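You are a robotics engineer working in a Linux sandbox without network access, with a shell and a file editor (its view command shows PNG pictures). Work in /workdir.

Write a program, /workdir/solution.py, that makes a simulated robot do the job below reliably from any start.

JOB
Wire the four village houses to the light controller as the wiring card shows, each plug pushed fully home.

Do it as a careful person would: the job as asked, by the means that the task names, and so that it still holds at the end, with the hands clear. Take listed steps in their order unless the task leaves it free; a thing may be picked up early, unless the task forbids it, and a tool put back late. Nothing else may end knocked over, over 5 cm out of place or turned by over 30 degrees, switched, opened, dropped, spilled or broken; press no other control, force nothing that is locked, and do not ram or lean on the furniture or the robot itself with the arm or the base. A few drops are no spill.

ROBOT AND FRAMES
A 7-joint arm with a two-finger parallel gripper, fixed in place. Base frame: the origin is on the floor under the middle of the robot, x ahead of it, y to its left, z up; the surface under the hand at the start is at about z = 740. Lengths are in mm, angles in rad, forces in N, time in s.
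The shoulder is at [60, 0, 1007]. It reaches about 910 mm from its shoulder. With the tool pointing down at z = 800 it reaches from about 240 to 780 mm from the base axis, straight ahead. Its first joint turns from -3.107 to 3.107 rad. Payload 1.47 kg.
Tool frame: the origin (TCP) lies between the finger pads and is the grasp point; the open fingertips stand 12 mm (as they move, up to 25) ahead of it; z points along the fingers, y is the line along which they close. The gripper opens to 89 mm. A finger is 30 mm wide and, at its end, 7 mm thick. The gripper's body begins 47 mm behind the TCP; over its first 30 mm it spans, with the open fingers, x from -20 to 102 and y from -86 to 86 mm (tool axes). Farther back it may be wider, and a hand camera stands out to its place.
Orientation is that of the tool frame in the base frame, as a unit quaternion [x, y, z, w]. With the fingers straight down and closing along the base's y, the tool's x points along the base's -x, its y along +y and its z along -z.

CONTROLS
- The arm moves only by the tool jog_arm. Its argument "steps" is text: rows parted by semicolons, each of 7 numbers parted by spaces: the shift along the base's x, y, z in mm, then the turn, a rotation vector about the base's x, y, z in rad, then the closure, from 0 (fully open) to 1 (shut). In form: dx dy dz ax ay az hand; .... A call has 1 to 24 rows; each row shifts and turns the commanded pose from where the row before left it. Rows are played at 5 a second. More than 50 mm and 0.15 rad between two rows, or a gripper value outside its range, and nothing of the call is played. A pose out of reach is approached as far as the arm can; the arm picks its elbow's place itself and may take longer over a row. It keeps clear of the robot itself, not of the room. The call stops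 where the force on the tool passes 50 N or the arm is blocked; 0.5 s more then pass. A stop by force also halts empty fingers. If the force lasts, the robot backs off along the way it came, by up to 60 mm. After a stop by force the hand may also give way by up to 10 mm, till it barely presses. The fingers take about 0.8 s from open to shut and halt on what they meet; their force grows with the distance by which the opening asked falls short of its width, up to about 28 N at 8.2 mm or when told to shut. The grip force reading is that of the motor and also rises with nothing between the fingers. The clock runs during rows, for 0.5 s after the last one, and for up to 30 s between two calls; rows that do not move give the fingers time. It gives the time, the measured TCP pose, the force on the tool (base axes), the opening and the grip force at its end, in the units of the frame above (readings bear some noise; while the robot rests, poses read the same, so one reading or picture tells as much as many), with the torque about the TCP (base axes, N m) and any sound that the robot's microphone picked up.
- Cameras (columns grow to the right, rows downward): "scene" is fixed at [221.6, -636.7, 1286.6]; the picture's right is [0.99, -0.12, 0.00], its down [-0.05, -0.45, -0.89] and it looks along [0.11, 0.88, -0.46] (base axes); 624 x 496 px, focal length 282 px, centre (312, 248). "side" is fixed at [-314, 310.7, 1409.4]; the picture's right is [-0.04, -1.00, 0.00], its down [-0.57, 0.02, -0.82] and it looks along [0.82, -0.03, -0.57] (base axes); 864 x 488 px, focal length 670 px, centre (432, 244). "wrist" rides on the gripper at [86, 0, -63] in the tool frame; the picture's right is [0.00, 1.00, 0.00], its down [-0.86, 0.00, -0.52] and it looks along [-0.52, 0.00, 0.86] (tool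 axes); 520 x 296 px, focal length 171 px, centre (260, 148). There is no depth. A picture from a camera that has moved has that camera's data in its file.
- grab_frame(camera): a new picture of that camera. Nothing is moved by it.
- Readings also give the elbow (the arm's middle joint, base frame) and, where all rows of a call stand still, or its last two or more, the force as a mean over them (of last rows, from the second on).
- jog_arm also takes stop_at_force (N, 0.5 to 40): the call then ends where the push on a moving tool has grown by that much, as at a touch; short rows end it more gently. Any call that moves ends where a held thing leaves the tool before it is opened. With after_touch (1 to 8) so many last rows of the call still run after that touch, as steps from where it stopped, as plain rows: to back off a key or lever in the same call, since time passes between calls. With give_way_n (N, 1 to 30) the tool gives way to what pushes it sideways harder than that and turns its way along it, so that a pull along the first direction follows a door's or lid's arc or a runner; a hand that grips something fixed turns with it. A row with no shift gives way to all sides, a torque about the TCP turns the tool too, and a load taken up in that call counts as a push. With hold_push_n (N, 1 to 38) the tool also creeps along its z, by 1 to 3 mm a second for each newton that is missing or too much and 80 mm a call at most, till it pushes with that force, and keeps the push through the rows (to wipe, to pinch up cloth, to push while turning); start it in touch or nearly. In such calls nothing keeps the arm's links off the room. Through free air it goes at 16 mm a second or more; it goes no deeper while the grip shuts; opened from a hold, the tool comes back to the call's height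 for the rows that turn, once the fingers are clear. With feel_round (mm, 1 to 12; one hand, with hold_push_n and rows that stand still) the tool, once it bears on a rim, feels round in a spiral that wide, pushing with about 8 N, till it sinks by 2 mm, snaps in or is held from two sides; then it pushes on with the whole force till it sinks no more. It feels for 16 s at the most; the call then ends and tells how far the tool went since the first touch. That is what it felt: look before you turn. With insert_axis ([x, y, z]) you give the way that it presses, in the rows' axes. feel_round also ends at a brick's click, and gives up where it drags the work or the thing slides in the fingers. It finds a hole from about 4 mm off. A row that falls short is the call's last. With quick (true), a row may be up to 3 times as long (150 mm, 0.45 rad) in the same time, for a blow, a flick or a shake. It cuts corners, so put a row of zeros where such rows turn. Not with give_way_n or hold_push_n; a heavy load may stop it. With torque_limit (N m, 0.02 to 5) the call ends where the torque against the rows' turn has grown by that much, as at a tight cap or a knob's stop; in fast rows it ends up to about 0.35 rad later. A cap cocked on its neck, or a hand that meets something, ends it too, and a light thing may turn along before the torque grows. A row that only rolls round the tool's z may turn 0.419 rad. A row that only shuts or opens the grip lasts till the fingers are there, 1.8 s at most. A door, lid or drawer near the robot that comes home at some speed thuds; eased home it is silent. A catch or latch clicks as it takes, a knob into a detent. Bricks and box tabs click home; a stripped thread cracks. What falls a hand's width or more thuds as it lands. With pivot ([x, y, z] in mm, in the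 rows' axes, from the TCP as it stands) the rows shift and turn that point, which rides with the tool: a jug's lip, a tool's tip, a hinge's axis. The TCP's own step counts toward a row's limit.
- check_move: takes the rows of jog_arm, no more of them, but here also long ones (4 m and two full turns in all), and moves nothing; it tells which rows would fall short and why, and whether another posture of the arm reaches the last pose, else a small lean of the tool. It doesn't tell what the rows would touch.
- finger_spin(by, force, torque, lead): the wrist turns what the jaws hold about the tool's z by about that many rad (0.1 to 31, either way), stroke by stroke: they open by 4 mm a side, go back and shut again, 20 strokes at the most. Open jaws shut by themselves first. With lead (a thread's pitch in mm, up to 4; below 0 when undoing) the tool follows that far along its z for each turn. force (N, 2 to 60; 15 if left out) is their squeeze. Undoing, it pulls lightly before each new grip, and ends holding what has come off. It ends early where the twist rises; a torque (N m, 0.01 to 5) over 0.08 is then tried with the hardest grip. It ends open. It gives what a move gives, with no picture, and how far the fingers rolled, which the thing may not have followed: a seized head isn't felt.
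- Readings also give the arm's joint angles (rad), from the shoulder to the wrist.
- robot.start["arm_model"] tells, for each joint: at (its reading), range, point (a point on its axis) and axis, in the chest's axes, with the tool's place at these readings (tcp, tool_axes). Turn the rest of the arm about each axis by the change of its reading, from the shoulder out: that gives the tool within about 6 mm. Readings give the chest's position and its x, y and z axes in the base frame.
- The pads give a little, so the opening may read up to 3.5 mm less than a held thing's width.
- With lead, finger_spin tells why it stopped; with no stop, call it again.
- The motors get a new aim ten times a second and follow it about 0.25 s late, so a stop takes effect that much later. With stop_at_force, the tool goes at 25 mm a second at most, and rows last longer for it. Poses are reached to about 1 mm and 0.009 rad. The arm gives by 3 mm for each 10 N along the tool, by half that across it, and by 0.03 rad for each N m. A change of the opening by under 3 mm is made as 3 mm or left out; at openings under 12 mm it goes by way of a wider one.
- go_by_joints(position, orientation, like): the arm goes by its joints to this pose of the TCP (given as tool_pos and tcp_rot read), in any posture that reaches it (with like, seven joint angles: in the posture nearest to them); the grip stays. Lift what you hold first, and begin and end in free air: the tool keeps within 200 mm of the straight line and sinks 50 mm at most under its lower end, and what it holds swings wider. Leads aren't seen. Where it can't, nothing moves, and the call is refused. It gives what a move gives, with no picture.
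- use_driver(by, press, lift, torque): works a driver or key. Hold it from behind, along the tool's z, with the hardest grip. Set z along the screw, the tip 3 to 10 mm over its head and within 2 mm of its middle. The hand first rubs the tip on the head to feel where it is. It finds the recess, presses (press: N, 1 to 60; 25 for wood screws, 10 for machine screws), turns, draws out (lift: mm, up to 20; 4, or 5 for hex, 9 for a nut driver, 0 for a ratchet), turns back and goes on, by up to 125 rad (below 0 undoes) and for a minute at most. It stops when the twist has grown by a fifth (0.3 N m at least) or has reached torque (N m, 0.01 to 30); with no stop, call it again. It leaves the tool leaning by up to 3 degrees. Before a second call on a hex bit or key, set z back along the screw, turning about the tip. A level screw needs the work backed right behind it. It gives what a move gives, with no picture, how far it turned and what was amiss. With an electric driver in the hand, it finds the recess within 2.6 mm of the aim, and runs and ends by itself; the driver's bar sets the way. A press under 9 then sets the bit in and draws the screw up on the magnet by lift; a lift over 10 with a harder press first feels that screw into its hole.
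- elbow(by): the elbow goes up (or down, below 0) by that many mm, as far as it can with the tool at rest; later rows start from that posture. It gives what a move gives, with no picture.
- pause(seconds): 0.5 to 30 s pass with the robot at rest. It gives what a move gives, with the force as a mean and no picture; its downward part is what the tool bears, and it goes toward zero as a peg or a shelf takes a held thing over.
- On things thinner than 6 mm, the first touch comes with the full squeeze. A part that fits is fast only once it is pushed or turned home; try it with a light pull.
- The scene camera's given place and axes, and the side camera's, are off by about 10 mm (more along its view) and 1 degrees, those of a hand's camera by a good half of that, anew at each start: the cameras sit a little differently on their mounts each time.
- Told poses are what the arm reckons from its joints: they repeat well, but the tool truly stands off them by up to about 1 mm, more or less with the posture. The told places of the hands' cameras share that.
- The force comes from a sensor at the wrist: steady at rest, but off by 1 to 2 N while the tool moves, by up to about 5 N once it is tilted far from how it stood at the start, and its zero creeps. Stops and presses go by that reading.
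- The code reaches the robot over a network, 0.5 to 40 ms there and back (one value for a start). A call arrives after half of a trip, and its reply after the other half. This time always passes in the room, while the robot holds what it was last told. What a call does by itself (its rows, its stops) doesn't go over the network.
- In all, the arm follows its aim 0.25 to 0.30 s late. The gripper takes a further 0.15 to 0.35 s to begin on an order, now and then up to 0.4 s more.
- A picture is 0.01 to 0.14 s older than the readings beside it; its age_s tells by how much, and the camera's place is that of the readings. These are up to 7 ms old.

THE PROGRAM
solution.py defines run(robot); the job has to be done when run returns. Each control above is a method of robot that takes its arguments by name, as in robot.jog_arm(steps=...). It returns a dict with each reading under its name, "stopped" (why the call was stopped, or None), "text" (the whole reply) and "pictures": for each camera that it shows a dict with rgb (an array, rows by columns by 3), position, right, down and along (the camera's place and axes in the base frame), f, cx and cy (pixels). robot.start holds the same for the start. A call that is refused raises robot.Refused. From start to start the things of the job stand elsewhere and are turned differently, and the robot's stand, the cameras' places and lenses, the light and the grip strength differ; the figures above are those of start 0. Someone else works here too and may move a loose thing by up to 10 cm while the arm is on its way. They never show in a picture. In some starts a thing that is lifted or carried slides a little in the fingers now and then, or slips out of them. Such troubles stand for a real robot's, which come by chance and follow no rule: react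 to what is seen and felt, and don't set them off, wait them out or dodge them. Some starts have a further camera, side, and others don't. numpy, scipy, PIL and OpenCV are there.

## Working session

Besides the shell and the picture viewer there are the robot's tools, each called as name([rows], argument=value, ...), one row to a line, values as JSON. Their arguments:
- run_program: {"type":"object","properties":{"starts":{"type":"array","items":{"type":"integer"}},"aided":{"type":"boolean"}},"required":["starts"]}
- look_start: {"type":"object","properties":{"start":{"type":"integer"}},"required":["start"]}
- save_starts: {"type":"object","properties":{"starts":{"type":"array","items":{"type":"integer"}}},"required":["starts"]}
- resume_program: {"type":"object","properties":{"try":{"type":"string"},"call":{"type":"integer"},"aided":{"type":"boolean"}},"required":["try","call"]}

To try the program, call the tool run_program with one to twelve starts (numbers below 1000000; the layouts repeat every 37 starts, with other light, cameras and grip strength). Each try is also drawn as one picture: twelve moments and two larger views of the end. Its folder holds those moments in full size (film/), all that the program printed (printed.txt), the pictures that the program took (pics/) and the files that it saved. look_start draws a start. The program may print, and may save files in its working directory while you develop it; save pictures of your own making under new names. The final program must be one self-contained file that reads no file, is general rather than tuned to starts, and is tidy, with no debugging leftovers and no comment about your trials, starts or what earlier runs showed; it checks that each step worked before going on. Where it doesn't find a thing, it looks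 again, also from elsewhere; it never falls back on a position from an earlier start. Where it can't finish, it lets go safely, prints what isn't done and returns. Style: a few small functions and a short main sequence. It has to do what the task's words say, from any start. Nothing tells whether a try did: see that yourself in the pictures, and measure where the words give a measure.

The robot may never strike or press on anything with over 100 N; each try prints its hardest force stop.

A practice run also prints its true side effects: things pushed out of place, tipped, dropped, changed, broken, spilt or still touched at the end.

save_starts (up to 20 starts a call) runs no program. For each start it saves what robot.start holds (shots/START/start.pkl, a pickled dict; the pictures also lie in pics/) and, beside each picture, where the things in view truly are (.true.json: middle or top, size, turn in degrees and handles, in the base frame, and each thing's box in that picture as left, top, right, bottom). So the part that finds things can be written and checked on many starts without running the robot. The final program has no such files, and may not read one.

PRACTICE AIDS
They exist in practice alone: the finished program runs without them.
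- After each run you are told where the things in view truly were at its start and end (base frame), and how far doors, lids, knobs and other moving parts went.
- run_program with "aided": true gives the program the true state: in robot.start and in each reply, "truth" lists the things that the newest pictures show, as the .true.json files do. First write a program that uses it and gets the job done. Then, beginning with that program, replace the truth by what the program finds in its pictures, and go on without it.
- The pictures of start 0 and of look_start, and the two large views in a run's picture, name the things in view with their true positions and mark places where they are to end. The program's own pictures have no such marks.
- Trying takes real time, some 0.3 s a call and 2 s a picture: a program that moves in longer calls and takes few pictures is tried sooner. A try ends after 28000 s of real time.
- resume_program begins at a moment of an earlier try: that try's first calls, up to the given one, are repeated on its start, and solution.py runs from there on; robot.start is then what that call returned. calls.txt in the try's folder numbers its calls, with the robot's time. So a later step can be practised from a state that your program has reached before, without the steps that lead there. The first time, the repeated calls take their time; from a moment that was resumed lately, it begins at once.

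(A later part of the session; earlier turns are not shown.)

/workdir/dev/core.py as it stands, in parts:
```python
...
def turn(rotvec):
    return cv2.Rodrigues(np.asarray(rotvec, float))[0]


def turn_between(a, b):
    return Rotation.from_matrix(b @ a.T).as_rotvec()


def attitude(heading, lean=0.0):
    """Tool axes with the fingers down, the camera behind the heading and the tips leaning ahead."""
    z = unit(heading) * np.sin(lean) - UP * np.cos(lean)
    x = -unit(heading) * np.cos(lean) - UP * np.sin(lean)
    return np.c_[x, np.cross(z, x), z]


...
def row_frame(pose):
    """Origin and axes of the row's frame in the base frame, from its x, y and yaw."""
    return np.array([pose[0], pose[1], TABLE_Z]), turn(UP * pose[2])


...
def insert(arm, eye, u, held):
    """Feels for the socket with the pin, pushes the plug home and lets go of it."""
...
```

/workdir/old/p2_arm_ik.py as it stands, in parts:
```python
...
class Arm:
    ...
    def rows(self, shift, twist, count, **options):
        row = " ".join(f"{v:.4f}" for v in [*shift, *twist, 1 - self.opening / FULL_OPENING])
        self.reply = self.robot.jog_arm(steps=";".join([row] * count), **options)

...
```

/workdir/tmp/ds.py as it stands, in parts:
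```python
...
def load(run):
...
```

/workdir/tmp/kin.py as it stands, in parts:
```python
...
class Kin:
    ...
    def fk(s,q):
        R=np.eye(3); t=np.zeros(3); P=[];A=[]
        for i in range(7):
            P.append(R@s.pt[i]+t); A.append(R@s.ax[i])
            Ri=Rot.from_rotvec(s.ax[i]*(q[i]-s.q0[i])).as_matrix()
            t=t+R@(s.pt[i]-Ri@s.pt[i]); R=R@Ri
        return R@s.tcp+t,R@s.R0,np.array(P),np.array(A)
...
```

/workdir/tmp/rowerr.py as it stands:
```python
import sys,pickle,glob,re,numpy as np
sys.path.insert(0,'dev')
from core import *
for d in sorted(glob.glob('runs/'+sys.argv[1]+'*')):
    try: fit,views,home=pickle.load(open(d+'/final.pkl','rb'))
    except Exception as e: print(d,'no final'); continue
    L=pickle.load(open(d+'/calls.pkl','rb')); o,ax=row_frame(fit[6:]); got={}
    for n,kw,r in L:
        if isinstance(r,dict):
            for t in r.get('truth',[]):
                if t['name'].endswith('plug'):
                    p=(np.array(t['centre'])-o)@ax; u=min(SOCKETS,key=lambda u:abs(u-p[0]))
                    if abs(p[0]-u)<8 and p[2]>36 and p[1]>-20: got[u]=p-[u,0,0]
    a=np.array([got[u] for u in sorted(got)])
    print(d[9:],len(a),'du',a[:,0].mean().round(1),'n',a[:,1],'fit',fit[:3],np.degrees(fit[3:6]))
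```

run_program(starts=[90,99,100,74,97,82,75,78,80,83,85,87], aided=true)

```text
start 90: the program ran to its end; ended at 933 s after 622 calls; force stops 0; side effects: none; picture: runs/017_start90/film.png
truly, at the start (base frame, mm): white lead middle [237.0, 320.0, 740.0]; white plug middle [375.0, 256.0, 746.0], turned 73.0 degrees; white plug middle [388.0, 298.0, 746.0], turned 73.0 degrees; green lead middle [485.0, 60.0, 734.0]; green plug middle [408.0, 191.0, 746.0], turned 19.0 degrees; green plug middle [449.0, 206.0, 746.0], turned 19.0 degrees; red lead middle [372.0, 494.0, 742.0]; red plug middle [436.0, 354.0, 746.0], turned 33.0 degrees; red plug middle [473.0, 378.0, 746.0], turned 33.0 degrees; blue lead middle [778.0, 152.0, 742.0]; blue plug middle [658.0, 221.0, 746.0], turned 74.0 degrees; blue plug middle [670.0, 263.0, 746.0], turned 74.0 degrees
truly, at the end (base frame, mm): white lead middle [366.0, 398.0, 757.0]; white plug middle [554.0, 403.0, 780.0], turned 135.0 degrees; white plug middle [374.0, 583.0, 780.0], turned 136.0 degrees; green lead middle [417.0, 353.0, 757.0]; green plug middle [454.0, 502.0, 780.0], turned -47.0 degrees; green plug middle [619.0, 338.0, 780.0], turned -47.0 degrees; red lead middle [511.0, 314.0, 765.0]; red plug middle [686.0, 271.0, 780.0], turned 135.0 degrees; red plug middle [521.0, 435.0, 780.0], turned 136.0 degrees; blue lead middle [571.0, 196.0, 758.0]; blue plug middle [587.0, 370.0, 780.0], turned -44.0 degrees; blue plug middle [767.0, 190.0, 780.0], turned -45.0 degrees; pyramid turntable middle [1075.0, -141.0, 830.0], turned -135.0 degrees
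blue lead: something lies under the fingers
blue lead: the hand did not get there
blue lead: the fingers missed the cable
blue lead: the hand did not get there
white lead: the plug could not be carried to its socket
All eight plugs are home.
real s 1378 calls 622

start 99: the program ran to its end; ended at 702 s after 441 calls; force stops 0; side effects: none; picture: runs/017_start99/film.png
truly, at the start (base frame, mm): white lead middle [107.0, 298.0, 732.0]; white plug middle [214.0, 212.0, 746.0], turned 73.0 degrees; white plug middle [266.0, 254.0, 750.0], turned 71.0 degrees; green lead middle [499.0, -55.0, 742.0]; green plug middle [411.0, 70.0, 746.0], turned 27.0 degrees; green plug middle [451.0, 90.0, 746.0], turned 27.0 degrees; red lead middle [204.0, 280.0, 743.0]; red plug middle [348.0, 229.0, 746.0], turned 76.0 degrees; red plug middle [357.0, 271.0, 746.0], turned 79.0 degrees; blue lead middle [700.0, 41.0, 742.0]; blue plug middle [603.0, 158.0, 746.0], turned 31.0 degrees; blue plug middle [640.0, 181.0, 746.0], turned 32.0 degrees
truly, at the end (base frame, mm): white lead middle [368.0, 313.0, 765.0]; white plug middle [483.0, 332.0, 780.0], turned 137.0 degrees; white plug middle [303.0, 512.0, 780.0], turned 136.0 degrees; green lead middle [371.0, 249.0, 757.0]; green plug middle [384.0, 431.0, 780.0], turned -45.0 degrees; green plug middle [548.0, 267.0, 780.0], turned -45.0 degrees; red lead middle [449.0, 239.0, 765.0]; red plug middle [451.0, 365.0, 780.0], turned 136.0 degrees; red plug middle [615.0, 201.0, 780.0], turned 133.0 degrees; blue lead middle [508.0, 116.0, 754.0]; blue plug middle [516.0, 300.0, 780.0], turned -45.0 degrees; blue plug middle [696.0, 120.0, 780.0], turned -46.0 degrees
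All eight plugs are home.
real s 1184 calls 441

start 100: the program ran to its end; ended at 676 s after 437 calls; force stops 0; side effects: none; picture: runs/017_start100/film.png
truly, at the start (base frame, mm): white lead middle [341.0, 352.0, 743.0]; white plug middle [425.0, 223.0, 746.0], turned 43.0 degrees; white plug middle [457.0, 254.0, 746.0], turned 44.0 degrees; green lead middle [702.0, 63.0, 744.0]; green plug middle [547.0, 77.0, 747.0], turned 83.0 degrees; green plug middle [562.0, 120.0, 747.0], turned 77.0 degrees; red lead middle [369.0, 423.0, 743.0]; red plug middle [504.0, 355.0, 746.0], turned 60.0 degrees; red plug middle [516.0, 386.0, 746.0], turned 73.0 degrees; blue lead middle [608.0, 115.0, 742.0]; blue plug middle [532.0, 247.0, 746.0], turned 22.0 degrees; blue plug middle [573.0, 264.0, 746.0], turned 22.0 degrees
truly, at the end (base frame, mm): white lead middle [401.0, 469.0, 758.0]; white plug middle [554.0, 403.0, 780.0], turned 134.0 degrees; white plug middle [374.0, 583.0, 780.0], turned 135.0 degrees; green lead middle [438.0, 323.0, 755.0]; green plug middle [455.0, 502.0, 780.0], turned -45.0 degrees; green plug middle [619.0, 338.0, 780.0], turned -45.0 degrees; red lead middle [565.0, 239.0, 758.0]; red plug middle [686.0, 271.0, 780.0], turned 136.0 degrees; red plug middle [522.0, 435.0, 780.0], turned 136.0 degrees; blue lead middle [596.0, 183.0, 754.0]; blue plug middle [587.0, 370.0, 780.0], turned -45.0 degrees; blue plug middle [767.0, 190.0, 780.0], turned -46.0 degrees; wiring card middle [835.0, 485.0, 917.0], turned -43.0 degrees
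green lead: a place is out of reach
All eight plugs are home.
real s 1196 calls 437

start 74: the program ran to its end; ended at 672 s after 426 calls; force stops 0; side effects: none; picture: runs/017_start74/film.png
truly, at the start (base frame, mm): white lead middle [332.0, 421.0, 742.0]; white plug middle [427.0, 300.0, 746.0], turned 46.0 degrees; white plug middle [457.0, 333.0, 746.0], turned 46.0 degrees; green lead middle [553.0, 145.0, 742.0]; green plug middle [401.0, 156.0, 746.0], turned 78.0 degrees; green plug middle [410.0, 199.0, 746.0], turned 78.0 degrees; red lead middle [252.0, 569.0, 742.0]; red plug middle [374.0, 475.0, 746.0], turned 49.0 degrees; red plug middle [377.0, 490.0, 746.0], turned 57.0 degrees; blue lead middle [643.0, 189.0, 743.0]; blue plug middle [498.0, 228.0, 746.0], turned 71.0 degrees; blue plug middle [512.0, 270.0, 746.0], turned 71.0 degrees
truly, at the end (base frame, mm): white lead middle [316.0, 462.0, 760.0]; white plug middle [483.0, 403.0, 780.0], turned 135.0 degrees; white plug middle [303.0, 583.0, 780.0], turned 135.0 degrees; green lead middle [372.0, 318.0, 755.0]; green plug middle [384.0, 502.0, 780.0], turned -44.0 degrees; green plug middle [548.0, 338.0, 780.0], turned -45.0 degrees; red lead middle [466.0, 288.0, 758.0]; red plug middle [451.0, 435.0, 780.0], turned -45.0 degrees; red plug middle [615.0, 271.0, 780.0], turned 135.0 degrees; blue lead middle [602.0, 211.0, 761.0]; blue plug middle [516.0, 370.0, 780.0], turned -45.0 degrees; blue plug middle [696.0, 190.0, 780.0], turned -45.0 degrees
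All eight plugs are home.
real s 1064 calls 426

start 97: the program ran to its end; ended at 834 s after 519 calls; force stops 0; side effects: none; picture: runs/017_start97/film.png
truly, at the start (base frame, mm): white lead middle [296.0, 332.0, 742.0]; white plug middle [366.0, 196.0, 746.0], turned 35.0 degrees; white plug middle [402.0, 221.0, 746.0], turned 35.0 degrees; green lead middle [511.0, -14.0, 744.0]; green plug middle [378.0, 56.0, 746.0], turned 49.0 degrees; green plug middle [404.0, 99.0, 746.0], turned 48.0 degrees; red lead middle [371.0, 406.0, 742.0]; red plug middle [458.0, 301.0, 746.0], turned 20.0 degrees; red plug middle [500.0, 316.0, 746.0], turned 21.0 degrees; blue lead middle [536.0, 24.0, 744.0]; blue plug middle [464.0, 159.0, 746.0], turned 23.0 degrees; blue plug middle [502.0, 171.0, 746.0], turned 18.0 degrees
truly, at the end (base frame, mm): white lead middle [302.0, 326.0, 756.0]; white plug middle [483.0, 332.0, 780.0], turned 135.0 degrees; white plug middle [303.0, 512.0, 781.0], turned 135.0 degrees; green lead middle [371.0, 288.0, 760.0]; green plug middle [383.0, 431.0, 780.0], turned -47.0 degrees; green plug middle [548.0, 267.0, 780.0], turned -46.0 degrees; red lead middle [483.0, 223.0, 755.0]; red plug middle [451.0, 365.0, 780.0], turned 135.0 degrees; red plug middle [615.0, 201.0, 779.0], turned 135.0 degrees; blue lead middle [511.0, 113.0, 756.0]; blue plug middle [516.0, 300.0, 780.0], turned -45.0 degrees; blue plug middle [696.0, 119.0, 780.0], turned -46.0 degrees
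white lead: a move was stopped
All eight plugs are home.
real s 1470 calls 519

start 82: the program ran to its end; ended at 789 s after 505 calls; force stops 0; side effects: none; picture: runs/017_start82/film.png
truly, at the start (base frame, mm): white lead middle [269.0, 381.0, 742.0]; white plug middle [371.0, 268.0, 746.0], turned 50.0 degrees; white plug middle [399.0, 301.0, 746.0], turned 50.0 degrees; green lead middle [503.0, 8.0, 742.0]; green plug middle [383.0, 103.0, 746.0], turned 43.0 degrees; green plug middle [415.0, 133.0, 746.0], turned 43.0 degrees; red lead middle [232.0, 544.0, 742.0]; red plug middle [319.0, 427.0, 746.0], turned 33.0 degrees; red plug middle [356.0, 451.0, 746.0], turned 33.0 degrees; blue lead middle [558.0, 74.0, 742.0]; blue plug middle [448.0, 180.0, 746.0], turned 38.0 degrees; blue plug middle [483.0, 207.0, 746.0], turned 38.0 degrees
truly, at the end (base frame, mm): white lead middle [274.0, 375.0, 757.0]; white plug middle [268.0, 548.0, 780.0], turned 135.0 degrees; white plug middle [448.0, 368.0, 780.0], turned 135.0 degrees; green lead middle [338.0, 283.0, 756.0]; green plug middle [349.0, 466.0, 781.0], turned -40.0 degrees; green plug middle [513.0, 302.0, 780.0], turned -45.0 degrees; red lead middle [409.0, 273.0, 765.0]; red plug middle [579.0, 236.0, 780.0], turned 133.0 degrees; red plug middle [415.0, 400.0, 780.0], turned 133.0 degrees; blue lead middle [478.0, 151.0, 756.0]; blue plug middle [481.0, 335.0, 780.0], turned -45.0 degrees; blue plug middle [661.0, 155.0, 780.0], turned -46.0 degrees
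white lead: the plug could not be carried to its socket
white lead: the plug is not where it was
All eight plugs are home.
real s 1284 calls 505

start 75: the program ran to its end; ended at 1172 s after 808 calls; force stops 0; side effects: none; picture: runs/017_start75/film.png
truly, at the start (base frame, mm): white lead middle [238.0, 424.0, 742.0]; white plug middle [333.0, 304.0, 746.0], turned 47.0 degrees; white plug middle [363.0, 336.0, 746.0], turned 47.0 degrees; green lead middle [685.0, 101.0, 742.0]; green plug middle [534.0, 128.0, 746.0], turned 72.0 degrees; green plug middle [548.0, 170.0, 746.0], turned 72.0 degrees; red lead middle [366.0, 542.0, 742.0]; red plug middle [443.0, 421.0, 746.0], turned 22.0 degrees; red plug middle [483.0, 438.0, 746.0], turned 22.0 degrees; blue lead middle [713.0, 205.0, 742.0]; blue plug middle [580.0, 255.0, 746.0], turned 77.0 degrees; blue plug middle [589.0, 298.0, 746.0], turned 77.0 degrees
truly, at the end (base frame, mm): white lead middle [368.0, 396.0, 757.0]; white plug middle [554.0, 403.0, 780.0], turned 135.0 degrees; white plug middle [374.0, 583.0, 780.0], turned 136.0 degrees; green lead middle [453.0, 311.0, 754.0]; green plug middle [455.0, 502.0, 780.0], turned -45.0 degrees; green plug middle [619.0, 338.0, 780.0], turned -45.0 degrees; red lead middle [531.0, 270.0, 760.0]; red plug middle [685.0, 271.0, 780.0], turned 135.0 degrees; red plug middle [522.0, 435.0, 780.0], turned -44.0 degrees; blue lead middle [628.0, 231.0, 767.0]; blue plug middle [586.0, 370.0, 779.0], turned -46.0 degrees; blue plug middle [767.0, 190.0, 780.0], turned 135.0 degrees
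blue lead: a move was stopped
blue lead: a move was stopped
blue lead: a move was stopped
blue lead: a move was stopped
blue lead: the plug is not where it was
blue lead: something lies under the fingers
blue lead: a move was stopped
blue lead: the plug did not go into its socket
All eight plugs are home.
real s 2062 calls 808

start 78: the program ran to its end; ended at 685 s after 430 calls; force stops 0; side effects: none; picture: runs/017_start78/film.png
truly, at the start (base frame, mm): white lead middle [206.0, 374.0, 742.0]; white plug middle [302.0, 255.0, 746.0], turned 47.0 degrees; white plug middle [332.0, 287.0, 746.0], turned 47.0 degrees; green lead middle [478.0, 96.0, 742.0]; green plug middle [340.0, 162.0, 746.0], turned 56.0 degrees; green plug middle [364.0, 199.0, 746.0], turned 56.0 degrees; red lead middle [203.0, 526.0, 742.0]; red plug middle [278.0, 403.0, 746.0], turned 24.0 degrees; red plug middle [319.0, 421.0, 746.0], turned 24.0 degrees; blue lead middle [579.0, 170.0, 742.0]; blue plug middle [456.0, 245.0, 746.0], turned 67.0 degrees; blue plug middle [473.0, 285.0, 746.0], turned 67.0 degrees
truly, at the end (base frame, mm): white lead middle [254.0, 501.0, 759.0]; white plug middle [232.0, 583.0, 780.0], turned 134.0 degrees; white plug middle [412.0, 403.0, 780.0], turned 134.0 degrees; green lead middle [334.0, 320.0, 757.0]; green plug middle [313.0, 502.0, 779.0], turned -46.0 degrees; green plug middle [478.0, 338.0, 780.0], turned -45.0 degrees; red lead middle [389.0, 283.0, 756.0]; red plug middle [544.0, 272.0, 780.0], turned -46.0 degrees; red plug middle [380.0, 435.0, 780.0], turned 136.0 degrees; blue lead middle [430.0, 198.0, 754.0]; blue plug middle [445.0, 370.0, 780.0], turned -45.0 degrees; blue plug middle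 [625.0, 190.0, 780.0], turned -46.0 degrees
All eight plugs are home.
real s 1123 calls 430

start 80: the program ran to its end; ended at 755 s after 490 calls; force stops 0; side effects: none; picture: runs/017_start80/film.png
truly, at the start (base frame, mm): white lead middle [257.0, 336.0, 742.0]; white plug middle [337.0, 205.0, 746.0], turned 40.0 degrees; white plug middle [370.0, 233.0, 746.0], turned 40.0 degrees; green lead middle [531.0, 141.0, 742.0]; green plug middle [457.0, 260.0, 746.0], turned 45.0 degrees; green plug middle [489.0, 291.0, 746.0], turned 45.0 degrees; red lead middle [245.0, 514.0, 742.0]; red plug middle [343.0, 397.0, 746.0], turned 48.0 degrees; red plug middle [373.0, 430.0, 746.0], turned 48.0 degrees; blue lead middle [662.0, 76.0, 742.0]; blue plug middle [547.0, 177.0, 746.0], turned 41.0 degrees; blue plug middle [581.0, 205.0, 746.0], turned 41.0 degrees
truly, at the end (base frame, mm): white lead middle [404.0, 384.0, 769.0]; white plug middle [339.0, 547.0, 780.0], turned 137.0 degrees; white plug middle [519.0, 367.0, 780.0], turned 140.0 degrees; green lead middle [393.0, 303.0, 756.0]; green plug middle [420.0, 466.0, 780.0], turned -45.0 degrees; green plug middle [584.0, 302.0, 780.0], turned -45.0 degrees; red lead middle [501.0, 279.0, 759.0]; red plug middle [650.0, 236.0, 780.0], turned 134.0 degrees; red plug middle [486.0, 400.0, 780.0], turned 136.0 degrees; blue lead middle [548.0, 148.0, 755.0]; blue plug middle [551.0, 335.0, 780.0], turned -46.0 degrees; blue plug middle [731.0, 155.0, 780.0], turned -46.0 degrees; thin candle middle [955.0, -240.0, 783.0], turned -135.0 degrees; pyramid turntable middle [1039.0, -177.0, 830.0], turned -135.0 degrees; thin candle middle [998.0, -284.0, 783.0], turned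 -135.0 degrees
All eight plugs are home.
real s 1274 calls 490

start 83: the program ran to its end; ended at 734 s after 453 calls; force stops 0; side effects: none; picture: runs/017_start83/film.png
truly, at the start (base frame, mm): white lead middle [134.0, 427.0, 742.0]; white plug middle [235.0, 313.0, 746.0], turned 50.0 degrees; white plug middle [263.0, 346.0, 746.0], turned 50.0 degrees; green lead middle [514.0, 60.0, 742.0]; green plug middle [365.0, 94.0, 746.0], turned 69.0 degrees; green plug middle [381.0, 135.0, 746.0], turned 69.0 degrees; red lead middle [281.0, 488.0, 742.0]; red plug middle [365.0, 395.0, 746.0], turned 8.0 degrees; red plug middle [406.0, 398.0, 746.0], turned 9.0 degrees; blue lead middle [656.0, 118.0, 742.0]; blue plug middle [525.0, 182.0, 746.0], turned 67.0 degrees; blue plug middle [542.0, 223.0, 746.0], turned 67.0 degrees
truly, at the end (base frame, mm): white lead middle [298.0, 325.0, 755.0]; white plug middle [483.0, 332.0, 780.0], turned 135.0 degrees; white plug middle [303.0, 512.0, 780.0], turned 136.0 degrees; green lead middle [370.0, 250.0, 753.0]; green plug middle [384.0, 431.0, 780.0], turned -45.0 degrees; green plug middle [548.0, 267.0, 780.0], turned -46.0 degrees; red lead middle [442.0, 214.0, 765.0]; red plug middle [451.0, 365.0, 780.0], turned -45.0 degrees; red plug middle [615.0, 201.0, 780.0], turned -45.0 degrees; blue lead middle [501.0, 122.0, 755.0]; blue plug middle [516.0, 300.0, 780.0], turned -45.0 degrees; blue plug middle [696.0, 119.0, 780.0], turned -45.0 degrees; thin candle middle [919.0, -276.0, 783.0], turned -135.0 degrees; pyramid turntable middle [1004.0, -212.0, 830.0], turned -135.0 degrees
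All eight plugs are home.
real s 1197 calls 453

start 85: the program ran to its end; ended at 1002 s after 682 calls; force stops 0; side effects: none; picture: runs/017_start85/film.png
truly, at the start (base frame, mm): white lead middle [242.0, 447.0, 743.0]; white plug middle [318.0, 314.0, 746.0], turned 38.0 degrees; white plug middle [343.0, 334.0, 747.0], turned 39.0 degrees; green lead middle [599.0, 52.0, 742.0]; green plug middle [463.0, 123.0, 746.0], turned 54.0 degrees; green plug middle [489.0, 158.0, 746.0], turned 54.0 degrees; red lead middle [355.0, 408.0, 743.0]; red plug middle [495.0, 348.0, 746.0], turned 71.0 degrees; red plug middle [507.0, 390.0, 746.0], turned 74.0 degrees; blue lead middle [641.0, 179.0, 742.0]; blue plug middle [573.0, 315.0, 746.0], turned 18.0 degrees; blue plug middle [615.0, 329.0, 746.0], turned 18.0 degrees
truly, at the end (base frame, mm): white lead middle [409.0, 446.0, 773.0]; white plug middle [553.0, 403.0, 780.0], turned 134.0 degrees; white plug middle [374.0, 583.0, 780.0], turned 137.0 degrees; green lead middle [437.0, 325.0, 752.0]; green plug middle [455.0, 502.0, 780.0], turned -45.0 degrees; green plug middle [619.0, 338.0, 780.0], turned -46.0 degrees; red lead middle [501.0, 331.0, 766.0]; red plug middle [686.0, 271.0, 780.0], turned 135.0 degrees; red plug middle [521.0, 436.0, 780.0], turned 134.0 degrees; blue lead middle [581.0, 187.0, 755.0]; blue plug middle [586.0, 370.0, 780.0], turned -48.0 degrees; blue plug middle [767.0, 190.0, 780.0], turned -45.0 degrees
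white lead: a move was stopped
white lead: something lies under the fingers
white lead: something lies under the fingers
white lead: a move was stopped
white lead: a move was stopped
All eight plugs are home.
real s 1575 calls 682

start 87: the program ran to its end; ended at 2996 s after 1984 calls; force stops 0; side effects: none; picture: runs/017_start87/film.png
truly, at the start (base frame, mm): white lead middle [290.0, 484.0, 742.0]; white plug middle [331.0, 337.0, 746.0], turned 24.0 degrees; white plug middle [371.0, 355.0, 746.0], turned 24.0 degrees; green lead middle [574.0, 190.0, 742.0]; green plug middle [420.0, 197.0, 746.0], turned 73.0 degrees; green plug middle [431.0, 240.0, 746.0], turned 76.0 degrees; red lead middle [414.0, 490.0, 742.0]; red plug middle [455.0, 353.0, 746.0], turned 9.0 degrees; red plug middle [499.0, 360.0, 746.0], turned 9.0 degrees; blue lead middle [590.0, 87.0, 743.0]; blue plug middle [504.0, 210.0, 750.0], turned 22.0 degrees; blue plug middle [541.0, 235.0, 747.0], turned 28.0 degrees
truly, at the end (base frame, mm): white lead middle [402.0, 363.0, 755.0]; white plug middle [589.0, 368.0, 780.0], turned 134.0 degrees; white plug middle [409.0, 548.0, 780.0], turned 136.0 degrees; green lead middle [474.0, 290.0, 758.0]; green plug middle [490.0, 466.0, 780.0], turned -45.0 degrees; green plug middle [654.0, 303.0, 780.0], turned -46.0 degrees; red lead middle [596.0, 233.0, 757.0]; red plug middle [721.0, 236.0, 780.0], turned 135.0 degrees; red plug middle [557.0, 400.0, 779.0], turned 138.0 degrees; blue lead middle [628.0, 170.0, 763.0]; blue plug middle [622.0, 335.0, 780.0], turned -46.0 degrees; blue plug middle [798.0, 150.0, 777.0], turned -62.0 degrees; scrap tray middle [63.0, 785.0, 760.0], turned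 -45.0 degrees
blue lead: a place is out of reach
blue lead: a place is out of reach
blue lead: a place is out of reach
blue lead: a place is out of reach
blue lead: something lies under the fingers
blue lead: a place is out of reach
blue lead: a place is out of reach
blue lead: a place is out of reach
blue lead: the fingers missed the cable
blue lead: a place is out of reach
blue lead: the fingers missed the cable
blue lead: a place is out of reach
blue lead: a place is out of reach
blue lead: a place is out of reach
blue lead: a move was stopped
blue lead: a place is out of reach
blue lead: a place is out of reach
blue lead: a place is out of reach
blue lead: a place is out of reach
blue lead: a place is out of reach
blue lead: a place is out of reach
blue lead: a place is out of reach
blue lead: a place is out of reach
blue lead: a place is out of reach
blue lead: a place is out of reach
blue lead: a place is out of reach
blue lead: a place is out of reach
blue lead: a place is out of reach
blue lead: a place is out of reach
blue lead: a place is out of reach
blue lead: a place is out of reach
blue lead: a place is out of reach
Not done: no plug is home in mill
real s 4450 calls 1984
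```

```bash
cd /workdir; python3 tmp/rowerr.py 017; grep -v "inhand\|turn by\|close" runs/017_start87/log.txt | cut -c1-200 | head -120; cat tmp/calls.py
```

```text
start100 8 du 0.7 n [-12.3 -12.6 -12.8 -12.9 -13.  -13.  -13.2 -13.5] fit [-0.4  3.1  3.1] [-0.2 -0.2 -0.1]
start74 8 du 0.5 n [-12.5 -12.8 -13.1 -13.2 -13.3 -13.4 -13.7 -14. ] fit [ -4.3  -5.5 -11.4] [-0.5  0.3 -0.1]
start75 8 du 0.9 n [-13.3 -13.2 -13.2 -13.2 -13.8 -13.1 -13.8 -13. ] fit [ 2.7 -4.4 -4.9] [ 0.  -0.1 -0.2]
start78 8 du -0.5 n [-14.7 -13.8 -13.1 -12.8 -12.4 -11.4 -10.7 -10.5] fit [3.9 3.4 4.7] [ 0.2 -0.4  0.4]
start80 8 du -0.7 n [-14.6 -14.2 -13.8 -13.7 -13.5 -13.3 -13.  -12.5] fit [-3.1 -2.6  5.7] [ 0.1 -0.2  0.6]
start82 8 du -0.1 n [-14.1 -14.3 -13.9 -13.  -12.8 -13.3 -12.9 -11.7] fit [-1.2 -7.2 12.7] [ 0.4 -0.5  0.5]
start83 8 du -0.7 n [-13.6 -13.5 -12.8 -13.5 -12.8 -13.5 -12.7 -13.4] fit [-1.8 -7.5 -3.4] [-0.1  0.3  0.1]
start85 8 du 0.6 n [-14.7 -14.  -13.4 -13.9 -13.6 -12.6 -12.1 -11.4] fit [  2.4  -4.4 -10.3] [ 0.3 -0.6  0.7]
start87 8 du 0.3 n [-13.3 -14.2 -13.6 -13.7 -13.8 -13.8 -14.  -19.1] fit [ 7.6 -0.7  2.4] [-0.2 -0.2 -0.6]
start90 8 du -0.2 n [-12.3 -13.2 -13.3 -12.6 -12.7 -12.7 -12.8 -12.9] fit [ 3.   3.4 -7.7] [-0.4 -0.3  0.2]
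start97 8 du 0.4 n [-13.2 -13.8 -12.3 -13.  -12.3 -12.9 -12.2 -12.8] fit [ 1.  11.1  1.7] [-0.2  0.  -0. ]
start99 8 du -0.4 n [-14.2 -13.9 -12.9 -13.4 -12.6 -13.2 -12.2 -11.8] fit [ 1.2  3.9 -2.7] [ 0.2 -0.2  0.9]
card 001_card [('red', 'white', 2), ('white', 'green', 4), ('yellow', 'red', 1), ('blue', 'blue', 3)]
plan 002_plan b(36,-140,162|0.92) b(26,-185,158|0.87) r(-110,-116,-35|0.88) r(-84,-81,-35|0.89) w(-186,-217,-22|0.92) w(-169,-176,-21|0.89) g(-21,-252,-152|0.92) g(-45,-214,-148|0.92) 44.20
GO red [-109.6 -116.1    6.4] 163.00
gripped 12.80 [0.1 0.  0.8] [ 0.2 -0.2  0.4] 28.10
  push -22.89 [ 0.1 -0.8 -0.6] 
  push -21.05 [-1.  -5.2 -0.1] 
  push -20.14 [-1.8 -8.6  1. ] 
  push -19.05 [ -2.4 -13.    2. ] 
  push -18.01 [ -2.6 -17.1   3.1] 
  push -15.64 [ -2.  -16.8   2. ] 
  push -13.76 [ -1.4 -18.6   1.7] SNAP
  push -13.47 [ -3.2 -24.7   2.6] 
outcome home 0 0
plan 005_plan b(35,-139,162|0.73) b(35,-189,160|0.71) r(-15,-9,17|0.79) w(-186,-217,-23|0.89) w(-170,-176,-22|0.89) g(-22,-252,-151|0.92) g(-45,-215,-147|0.92) 107.50
PULL red True [-14.5  -8.8] [-78.  -44.6  27. ] 0.95 72 [-180. -135.]
gripped 3.20 [-0.1  0.8  0.8] [ 0.4 -0.3  0.3] 27.60
plan 006_plan b(26,-186,158|0.89) b(41,-142,163|0.78) r(-128,-79,57|0.87) w(-185,-217,-21|0.88) w(-169,-176,-21|0.89) g(-20,-252,-151|0.92) g(-44,-215,-147|0.81) 153.60
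GO red [-128.3  -79.1    6.4] -69.00
gripped 14.00 [-0.1  0.1  0.7] [ 0.2 -0.2  0. ] 27.80
  push -21.14 [0.  0.3 0. ] 
  push -20.21 [ 0.8 -3.7  0.5] 
  push -18.87 [ 0.9 -6.3  1.3] 
  push -17.80 [  0.1 -11.2   2.8] 
  push -16.91 [ -0.  -16.5   4.8] 
  push -16.30 [ -0.4 -20.6   3.5] 
  push -12.40 [  0.2 -15.9   0.6] SNAP
  push -12.30 [  0.1 -23.5   3.6] 
outcome home 0 0
plan 009_plan b(36,-140,162|0.91) b(26,-185,157|0.84) w(-169,-176,-21|0.90) w(-185,-217,-22|0.75) g(-21,-252,-151|0.94) g(-44,-215,-147|0.92) 209.20
PULL blue True [  26.4 -185.2] [ 107.4 -216.3   27. ] 2.75 84 [ 200. -255.]
gripped 3.20 [-0.1  0.3  0.5] [0.6 0.6 0.6] 27.60
plan 010_plan b(117,-227,150|0.91) b(37,-140,162|0.87) w(-170,-176,-22|0.92) w(-186,-217,-21|0.84) g(-22,-252,-152|0.91) g(-45,-214,-147|0.93) 252.50
GO blue [ 117.1 -226.5    6.4] 23.00
gripped 12.80 [-0.   0.4  0.5] [0.4 1.1 0.5] 28.30
  push -22.17 [ 0.1 -0.   0.4] 
  push -20.55 [-1.4 -2.3  1.9] 
  push -18.68 [-1.4 -6.5  3.1] 
  push -17.47 [-1.7 -8.6  3.5] 
  push -16.84 [ -2.4 -13.9   4.3] 
  push -15.99 [ -1.9 -17.    3.7] 
  push -12.82 [ -1.1 -14.6   1.5] SNAP
  push -12.01 [ -1.4 -20.9   3.8] 
  push -11.87 [ -2.  -25.    3.6] 
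outcome home 0 0
plan 013_plan b(51,-95,135|0.94) w(-171,-176,-21|0.91) w(-185,-218,-22|0.88) g(-22,-253,-151|0.92) g(-45,-214,-148|0.90) 309.40
GO blue [ 51.1 -94.9   6.4] 278.00
gripped 12.80 [-0.2  0.   0.6] [0.8 0.8 0.2] 28.10
  push -22.15 [-0.3 -0.3 -0.1] 
  push -19.54 [ 0.9 -1.1  1.1] 
  push -17.83 [ 3.  -0.6  0.1] 
STUCK blue a place is out of reach [278.5 -28.5  62.3] [ 2.8 -0.5  0.6] 12.80 345.10
seats 016_seats [] [((-278.0, 'white'), None), ((-163.0, 'green'), None), ((-69.0, 'red'), np.int64(-14)), ((-23.0, 'white'), None), ((23.0, 'blue'), np.int64(-15)), ((69.0, 'green'), None), ((163.0, 
plan 017_plan b(279,-132,37|0.92) w(-184,-218,-22|0.90) w(-168,-176,-21|0.83) g(-23,-253,-150|0.93) g(-46,-215,-149|0.91) 390.60
GO blue [ 279.1 -131.7    6.4] 278.00
gripped 13.20 [ 0.5 -0.7  0.5] [-0.5  1.5  2.6] 27.90
  push -22.27 [ 0.1 -0.4  0. ] 
  push -19.56 [-1.4 -3.3  1.1] 
  push -18.15 [-2.1 -4.8  1.5] 
  push -18.06 [ 0.3 -5.5  1.6] 
STUCK blue a place is out of reach [278.2 -28.9  61.4] [ 0.4 -4.8  1.5] 12.80 423.60
seats 020_seats [] [((-278.0, 'white'), None), ((-163.0, 'green'), None), ((-69.0, 'red'), np.int64(-14)), ((-23.0, 'white'), None), ((23.0, 'blue'), np.int64(-14)), ((69.0, 'green'), None), ((163.0, 
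plan 021_plan b(280,-130,41|0.93) w(-168,-176,-21|0.92) w(-185,-217,-22|0.89) g(-22,-253,-151|0.92) g(-45,-215,-149|0.91) 464.90
PULL blue True [ 280.1 -129.7] [ 204.8 -153.2   27. ] 6.25 80 [ 180. -240.]
gripped 2.80 [-0.3 -0.2  0.8] [0.4 0.1 0.9] 27.20
plan 022_plan b(258,-217,20|0.92) w(-185,-217,-23|0.90) w(-170,-176,-22|0.88) g(-21,-253,-151|0.91) g(-44,-214,-147|0.90) 509.10
GO blue [ 257.9 -217.2    6.4] 278.00
gripped 13.20 [-1.7  0.2  0.9] [0.6 0.2 0.9] 28.30
  push -22.93 [ 0.1 -0.   0. ] 
  push -20.46 [ 1.8 -0.6 -0.9] 
  push -17.34 [ 0.1 -4.5  0.8] 
  push -16.09 [-0.5 -6.4  0.8] 
  push -15.61 [ 0.9 -7.7  1.8] 
STUCK blue a place is out of reach [278.1 -28.   61.2] [ 1.3 -7.1  2. ] 13.20 547.50
HOOKED [274.6 -29.7 109.2] [0.6 0.7 0.3]
HOOKED [272.7 -30.8 128.5] [0.6 0.8 0.4]
HOOKED [272.7 -31.6 142. ] [0.5 0.8 0.2]
HOOKED [271.8 -32.7 151. ] [0.8 0.9 0.4]
seats 025_seats [] [((-278.0, 'white'), None), ((-163.0, 'green'), None), ((-69.0, 'red'), np.int64(-13)), ((-23.0, 'white'), None), ((23.0, 'blue'), np.int64(-13)), ((69.0, 'green'), None), ((163.0, 
PRESS 278.00 -19
gripped 13.20 [ 0.5  0.3 -0.2] [1.2 1.2 0.5] 27.90
HOOKED [275.8 -31.1 121.3] [0.2 0.9 0.8]
HOOKED [274.9 -32.3 136.3] [0.2 1.2 0.6]
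HOOKED [272.2 -32.7 146.7] [0.2 1.1 0.6]
HOOKED [271.  -34.1 157.6] [0.4 1.  0.4]
plan 026_plan w(-185,-217,-21|0.92) w(-169,-176,-21|0.88) g(-22,-253,-151|0.93) g(-45,-215,-148|0.92) 626.30
GO white [-168.7 -176.3    6.4] -278.00
gripped 12.80 [ 0.9 -0.   0.5] [0.2 0.5 1.6] 28.00
  push -21.70 [-0.1 -0.1  0.1] 
  push -18.89 [ 1.  -2.3  0.7] 
  push -17.05 [ 1.1 -4.9  1.3] 
  push -15.98 [ 0.8 -7.   1. ] 
  push -12.91 [ 1.  -8.2  1.5] 
  push -11.28 [  1.5 -10.8   2.1] SNAP
  push -11.25 [  1.5 -16.7   2.9] 
outcome home 0 0
plan 029_plan w(-186,-218,-16|0.90) g(-21,-253,-151|0.90) g(-44,-215,-147|0.89) 684.20
GO white [-186.  -217.5    6.4] -23.00
gripped 12.80 [-0.  -0.7  0.6] [0.1 0.4 1.1] 27.80
  push -21.63 [ 0.1 -0.1 -0.1] 
  push -19.90 [-0.2 -2.5  1. ] 
  push -18.19 [-0.6 -5.9  1.7] 
  push -16.98 [-1.1 -9.   1.9] 
  push -15.20 [ -0.8 -14.8   4.3] 
  push -11.59 [ -0.2 -10.3   1.2] SNAP
  push -11.58 [  0.3 -16.3   2.5] 
outcome home 0 0
plan 032_plan g(-21,-252,-151|0.89) g(-43,-214,-148|0.92) 740.70
GO green [ -43.1 -214.1    6.4] 69.00
gripped 12.80 [ 0.5 -0.1  0.5] [-0.2  2.5  4.3] 27.60
  push -22.38 [ 1.8 -0.4 -0.5] 
  push -20.28 [ 0.3 -3.7  1.6] 
  push -18.61 [-0.2 -6.4  0.8] 
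  push -17.20 [ -1.  -11.6   3.2] 
  push -16.54 [ -1.5 -14.4   3.2] 
  push -12.91 [ -0.  -11.6   2. ] SNAP
  push -12.84 [ -1.2 -18.4   3.4] 
outcome home 0 0
plan 035_plan g(-20,-251,-147|0.92) 793.50
GO green [ -20.  -250.9    6.4] -163.00
gripped 12.80 [ 0.8 -0.3  0.6] [0.8 1.2 1.9] 27.70
import pickle,sys,numpy as np
np.set_printoptions(precision=2,suppress=True,linewidth=200)
L=pickle.load(open(f'runs/{sys.argv[1]}/calls.pkl','rb'))
a=int(sys.argv[2]) if len(sys.argv)>2 else 0; b=int(sys.argv[3]) if len(sys.argv)>3 else len(L)
for i,(n,kw,r) in list(enumerate(L))[a:b]:
    if isinstance(r,str): print(i+1,n,'REFUSED',{k:np.round(v,2).tolist() for k,v in kw.items() if k!='steps'},r); continue
    if n=='grab_frame': print(i+1,n); continue
    s=''
    if 'like' in kw: s='like-q %.2f'%np.abs(np.array(kw['like'])-r['joint angles']).max()
    if 'steps' in kw: s='%dx[%s] %s'%(kw['steps'].count(';')+1,' '.join('%.2f'%float(x) for x in kw['steps'].split(';')[0].split()),{k:v for k,v in kw.items() if k!='steps'})
    print(i+1,n,'t',r.get('t'),np.array(r['tool_pos']),np.array(r['joint angles']),'F',r['ft_force'],'w',r['grip_width'],s,r['stopped'] or '')
```

View /workdir/runs/017_start87/film.png

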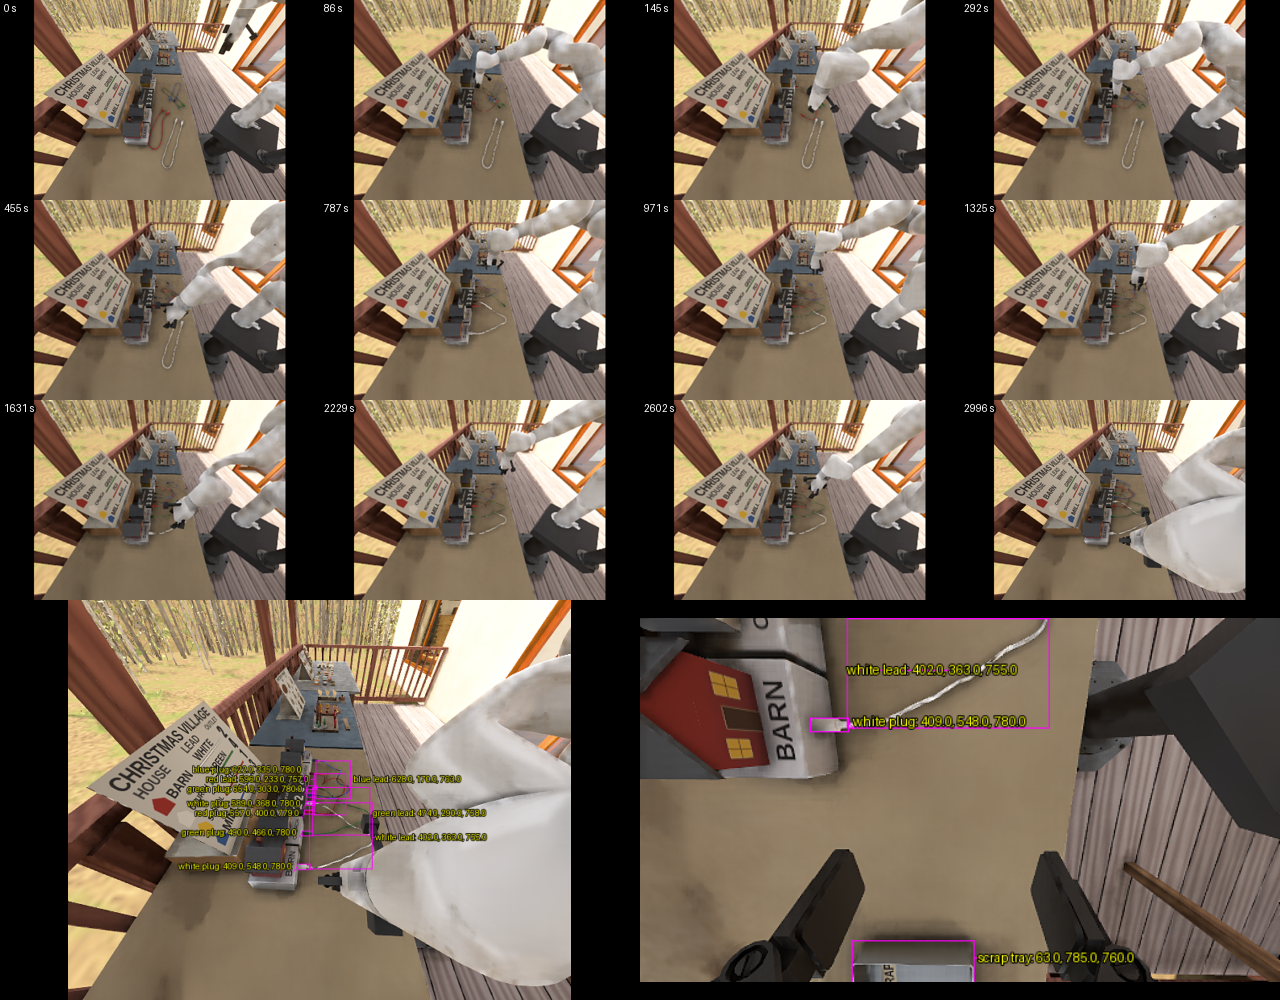

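```bash
cd /workdir && cat tmp/kin.py | head -60; python3 - <<'E'
import pickle,numpy as np
np.set_printoptions(precision=2,suppress=True,linewidth=200)
L=pickle.load(open('runs/017_start87/calls.pkl','rb'))
k=0
for i,(n,kw,r) in enumerate(L):
    if isinstance(r,dict) and 'out of reach' in r['text'] and 330<r['t']<640:
        print(i+1,r['t'],r['tool_pos'],r['joint angles']); print('   ',r['text'][:330].replace('\n',' | ')); k+=1
        if k>5: break
R=pickle.load(open('tmp/rows.pkl','rb')); print(type(R), len(R)); 
print(list(R.items())[:2] if isinstance(R,dict) else R[:2])
E
```

```text
import numpy as np, pickle
from scipy.spatial.transform import Rotation as Rot
from scipy.optimize import least_squares
class Kin:
    def __init__(s,start):
        m=start['arm_model']; s.q0=np.array(m['at']); s.lim=np.array(m['range'])
        s.pt=np.array(m['point'])+start['chest position']; s.ax=np.array(m['axis']); s.ax/=np.linalg.norm(s.ax,axis=1)[:,None]
        s.tcp=np.array(m['tcp'])+start['chest position']; s.R0=np.array(m['tool_axes']).T
    def fk(s,q):
        R=np.eye(3); t=np.zeros(3); P=[];A=[]
        for i in range(7):
            P.append(R@s.pt[i]+t); A.append(R@s.ax[i])
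            Ri=Rot.from_rotvec(s.ax[i]*(q[i]-s.q0[i])).as_matrix()
            t=t+R@(s.pt[i]-Ri@s.pt[i]); R=R@Ri
        return R@s.tcp+t,R@s.R0,np.array(P),np.array(A)
def ori(yaw,tilt=0):
    a=np.array([np.cos(yaw),np.sin(yaw),0]); up=np.array([0,0,1.])
    z=-up*np.cos(tilt)+a*np.sin(tilt); x=-a*np.cos(tilt)-up*np.sin(tilt)
    return np.c_[x,np.cross(z,x),z]
if __name__=='__main__':
    np.set_printoptions(precision=2,suppress=True,linewidth=200)
    st=pickle.load(open('shots/0/start.pkl','rb')); K=Kin(st)
    L=pickle.load(open('runs/003_start0/log.pkl','rb'))
    for tag,r,l in L:
        p,R,P,A=K.fk(l['joint angles']); print(tag,p-l['tool_pos'],Rot.from_matrix(R@Rot.from_quat(l['tcp_rot']).as_matrix().T).as_rotvec()*1000,P[3],l['elbow'])
    print(K.fk(np.zeros(7)))
    for r in (300,400,500,600,700,750):
      for tilt in (0,0.25):
        q=np.array([0,0,0,1.5,0,1.5,np.pi]); out=[]
        for j3 in (0,.3,.6,.9,1.2,1.5):
            def f(x):
                qq=np.insert(x,2,j3); p,R,_,_=K.fk(qq)
                return np.r_[p-[r,0,780],300*Rot.from_matrix(R@ori(0,tilt).T).as_rotvec()]
            o=least_squares(f,np.delete(q,2)); q=np.insert(o.x,2,j3)
            print(r,tilt,q,round(o.cost,1),K.fk(q)[2][3])
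213 345.1 [792.2, 144.5, 802.3] [0.23, 1.344, -0.284, 0.408, 0.358, 1.318, 2.459]
    t: 345.1 | tool_pos: [792.2, 144.5, 802.3] | tcp_rot: [-0.382, 0.923, 0.024, 0.052] | ft_force: [1.6, -2.3, 0.6] | moment: [-0.05, 0.04, -0.07] | grip_width: 12.8 | grasp_force: 28.1 | joint angles: [0.23, 1.344, -0.284, 0.408, 0.358, 1.318, 2.459] | elbow: [352.1, 54.0, 1024.0] | out of reach, approached as far as the arm can: row 1 (row 1: the 
222 369.9 [699.2, 138.1, 859.8] [-0.173, 0.553, 0.382, 1.796, 0.166, 0.469, -0.801]
    t: 369.9 | tool_pos: [699.2, 138.1, 859.8] | tcp_rot: [0.9, 0.374, 0.206, -0.085] | ft_force: [0.3, 0.9, -1.0] | moment: [-0.08, 0.0, -0.01] | grip_width: 88.8 | grasp_force: 0.0 | joint angles: [-0.173, 0.553, 0.382, 1.796, 0.166, 0.469, -0.801] | elbow: [256.0, -14.0, 1231.0] | out of reach, approached as far as the arm can: row 1 | chest positio
227 375.4 [543.6, 291.2, 859.7] [0.126, 0.272, 0.405, 2.243, 0.091, 0.215, -0.379]
    t: 375.4 | tool_pos: [543.6, 291.2, 859.7] | tcp_rot: [0.9, 0.375, 0.206, -0.085] | ft_force: [0.2, 1.1, -1.0] | moment: [-0.11, -0.02, -0.03] | grip_width: 88.8 | grasp_force: 0.1 | joint angles: [0.126, 0.272, 0.405, 2.243, 0.091, 0.215, -0.379] | elbow: [181.9, 35.8, 1275.9] | out of reach, approached as far as the arm can: row 1 | chest positio
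264 423.6 [791.7, 144.5, 801.4] [0.258, 1.349, -0.403, 0.414, 0.469, 1.325, 2.438]
    t: 423.6 | tool_pos: [791.7, 144.5, 801.4] | tcp_rot: [-0.383, 0.922, 0.02, 0.051] | ft_force: [-3.1, -3.7, 1.5] | moment: [-0.04, 0.15, 0.01] | grip_width: 12.8 | grasp_force: 28.2 | joint angles: [0.258, 1.349, -0.403, 0.414, 0.469, 1.325, 2.438] | elbow: [351.8, 55.9, 1024.0] | out of reach, approached as far as the arm can: row 1 (row 1: the 
277 451.8 [544.6, 290.4, 860.6] [0.23, 0.262, 0.307, 2.241, 0.202, 0.216, -0.466]
    t: 451.8 | tool_pos: [544.6, 290.4, 860.6] | tcp_rot: [0.9, 0.374, 0.208, -0.087] | ft_force: [0.6, 1.0, -1.2] | moment: [-0.08, 0.02, 0.0] | grip_width: 88.8 | grasp_force: 0.1 | joint angles: [0.23, 0.262, 0.307, 2.241, 0.202, 0.216, -0.466] | elbow: [176.9, 44.0, 1276.9] | out of reach, approached as far as the arm can: row 1 | chest position: [
307 500.6 [724.1, 13.8, 927.9] [-0.119, 1.086, 0.335, 0.492, -0.143, 1.726, -2.306]
    t: 500.6 | tool_pos: [724.1, 13.8, 927.9] | tcp_rot: [0.382, 0.919, 0.039, -0.094] | ft_force: [1.6, 0.5, 0.9] | moment: [-0.09, 0.22, 0.06] | grip_width: 88.8 | grasp_force: 0.1 | joint angles: [-0.119, 1.086, 0.335, 0.492, -0.143, 1.726, -2.306] | elbow: [342.0, -15.8, 1100.2] | out of reach, approached as far as the arm can: row 4 (row 4: the 
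<class 'dict'> 37
[(0, array([483.89, 385.06,  -0.79])), (1, array([579.7 , 392.64,  -0.8 ]))]
```

```bash
cd /workdir && ls shots | wc -l; cat > tmp/reach.py <<'E'
import sys,pickle,numpy as np,glob
sys.path.insert(0,'dev'); sys.path.insert(0,'tmp')
from core import *
from kin import Kin
np.set_printoptions(precision=2,suppress=True,linewidth=200)
ch=np.array([pickle.load(open(f,'rb'))['chest position'] for f in sorted(glob.glob('shots/*/start.pkl'))]); print(ch.min(0),ch.max(0))
st=pickle.load(open('shots/0/start.pkl','rb')); K=Kin(st)
p,R,P,A=K.fk([0.23, 1.344, -0.284, 0.408, 0.358, 1.318, 2.459]); print(p); print(P); print((P-p)@R)
rows=pickle.load(open('tmp/rows.pkl','rb'))
print(np.array([np.r_[k,v] for k,v in rows.items()]).T)
def elbow(p,R):
    def f(x):
        qq=np.insert(x,2,0.0); pp,RR,_,_=K.fk(qq)
        return np.r_[pp-p,300*turn_between(RR,R)]
    az=np.arctan2(p[1],p[0]-60)
    o=least_squares(f,[az,1.0,1.0,0,1.3,az-np.arctan2(-R[1,0],-R[0,0])+np.pi],bounds=([-9,-9,0.2,-9,-9,-99],[9,9,9,9,9,99]))
    return o.x[2] if o.cost<1 else -np.sqrt(2*o.cost)
far=sorted(rows,key=lambda k:-np.linalg.norm((row_frame(rows[k])[0]+row_frame(rows[k])[1]@[278,0,0])[:2]-[60,0]))
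for k in far[:10]:
    o,ax=row_frame(rows[k]); out=[]
    for lean,roll in ((.12,0),(.2,0),(.12,.15),(.12,.3)):
        for n,h in ((-10,62),(-25,170)):
            out.append(elbow(o+ax@[278,n,h],ax@turn(-roll*N)@attitude(np.pi/2,lean)))
    print(k,(o+ax@[278,0,0])[:2],np.array(out))
E
python3 tmp/reach.py
```

```text
37
[  -0.3   -0.3 1006.9] [   0.2    0.2 1007.2]
[792.05 143.72 802.15]
[[  60.      0.   1006.9 ]
 [  60.      0.   1006.9 ]
 [ 338.02   65.05 1072.78]
 [ 352.32   53.33 1023.65]
 [ 697.45  115.56 1040.73]
 [ 697.45  115.56 1040.73]
 [ 780.44  131.04  950.96]]
[[ 592.43  415.95 -272.93]
 [ 592.43  415.95 -272.93]
 [ 343.55  266.05 -311.07]
 [ 347.36  247.42 -262.14]
 [  58.84   47.93 -246.79]
 [  58.84   47.93 -246.79]
 [  -0.08   -0.1  -149.8 ]]
[[   0.      1.      2.      3.      4.      5.      6.      7.      8.      9.     10.     11.     12.     13.     14.     15.     16.     17.     18.     19.     20.     21.     22.     23.
    24.     25.     26.     27.     28.     29.     30.     31.     32.     33.     34.     35.     36.  ]
 [ 483.89  579.7   545.73  543.92  439.59  553.12  535.37  532.48  471.42  508.59  492.58  577.46  471.79  590.06  538.06  579.27  574.33  531.44  555.63  537.47  466.6   570.93  578.89  507.05
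   605.4   511.02  549.04  530.02  540.    227.2   484.84  551.92  588.13  498.2   545.93  536.23  529.76]
 [ 385.06  392.64  290.28 -177.95  400.11 -115.39  358.78  360.    366.92  333.87  486.02  393.77  422.78  355.47  366.33  325.04  402.33 -183.93  368.48  349.18  353.03  398.89  247.2   318.29
   297.93  312.94  387.08  -77.52 -172.74  546.53  351.86  294.34  330.5   400.98  433.69  284.03  -83.47]
 [  -0.79   -0.8    -0.8    -1.58   -0.79   -1.57   -0.8    -0.78   -0.79   -0.79   -0.78   -0.8    -0.8    -0.78   -0.79   -0.77   -0.8    -1.58   -0.79   -0.79   -0.79   -0.78   -0.78   -0.78
    -0.79   -0.78   -0.77   -1.56   -1.59   -0.01   -0.79   -0.81   -0.79   -0.8    -0.79   -0.78   -1.58]]
24 [800.46  99.85] [0.71 0.63 0.93 0.9  1.01 0.99 1.18 1.19]
13 [787.18 159.45] [0.78 0.74 0.99 0.97 1.03 1.02 1.18 1.19]
1 [774.33 194.14] [0.87 0.84 1.05 1.04 1.06 1.06 1.19 1.2 ]
11 [771.68 194.86] [0.9  0.87 1.07 1.06 1.08 1.08 1.21 1.22]
32 [784.2  133.41] [0.89 0.85 1.06 1.04 1.11 1.09 1.25 1.26]
21 [767.86 202.67] [0.92 0.89 1.09 1.08 1.1  1.09 1.22 1.23]
16 [767.65 202.55] [0.92 0.9  1.09 1.08 1.1  1.09 1.22 1.23]
15 [778.52 131.18] [0.96 0.92 1.11 1.08 1.16 1.14 1.3  1.31]
34 [742.05 236.65] [1.08 1.06 1.22 1.21 1.21 1.21 1.3  1.32]
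22 [775.9   51.06] [1.06 1.02 1.18 1.15 1.26 1.24 1.41 1.41]
```

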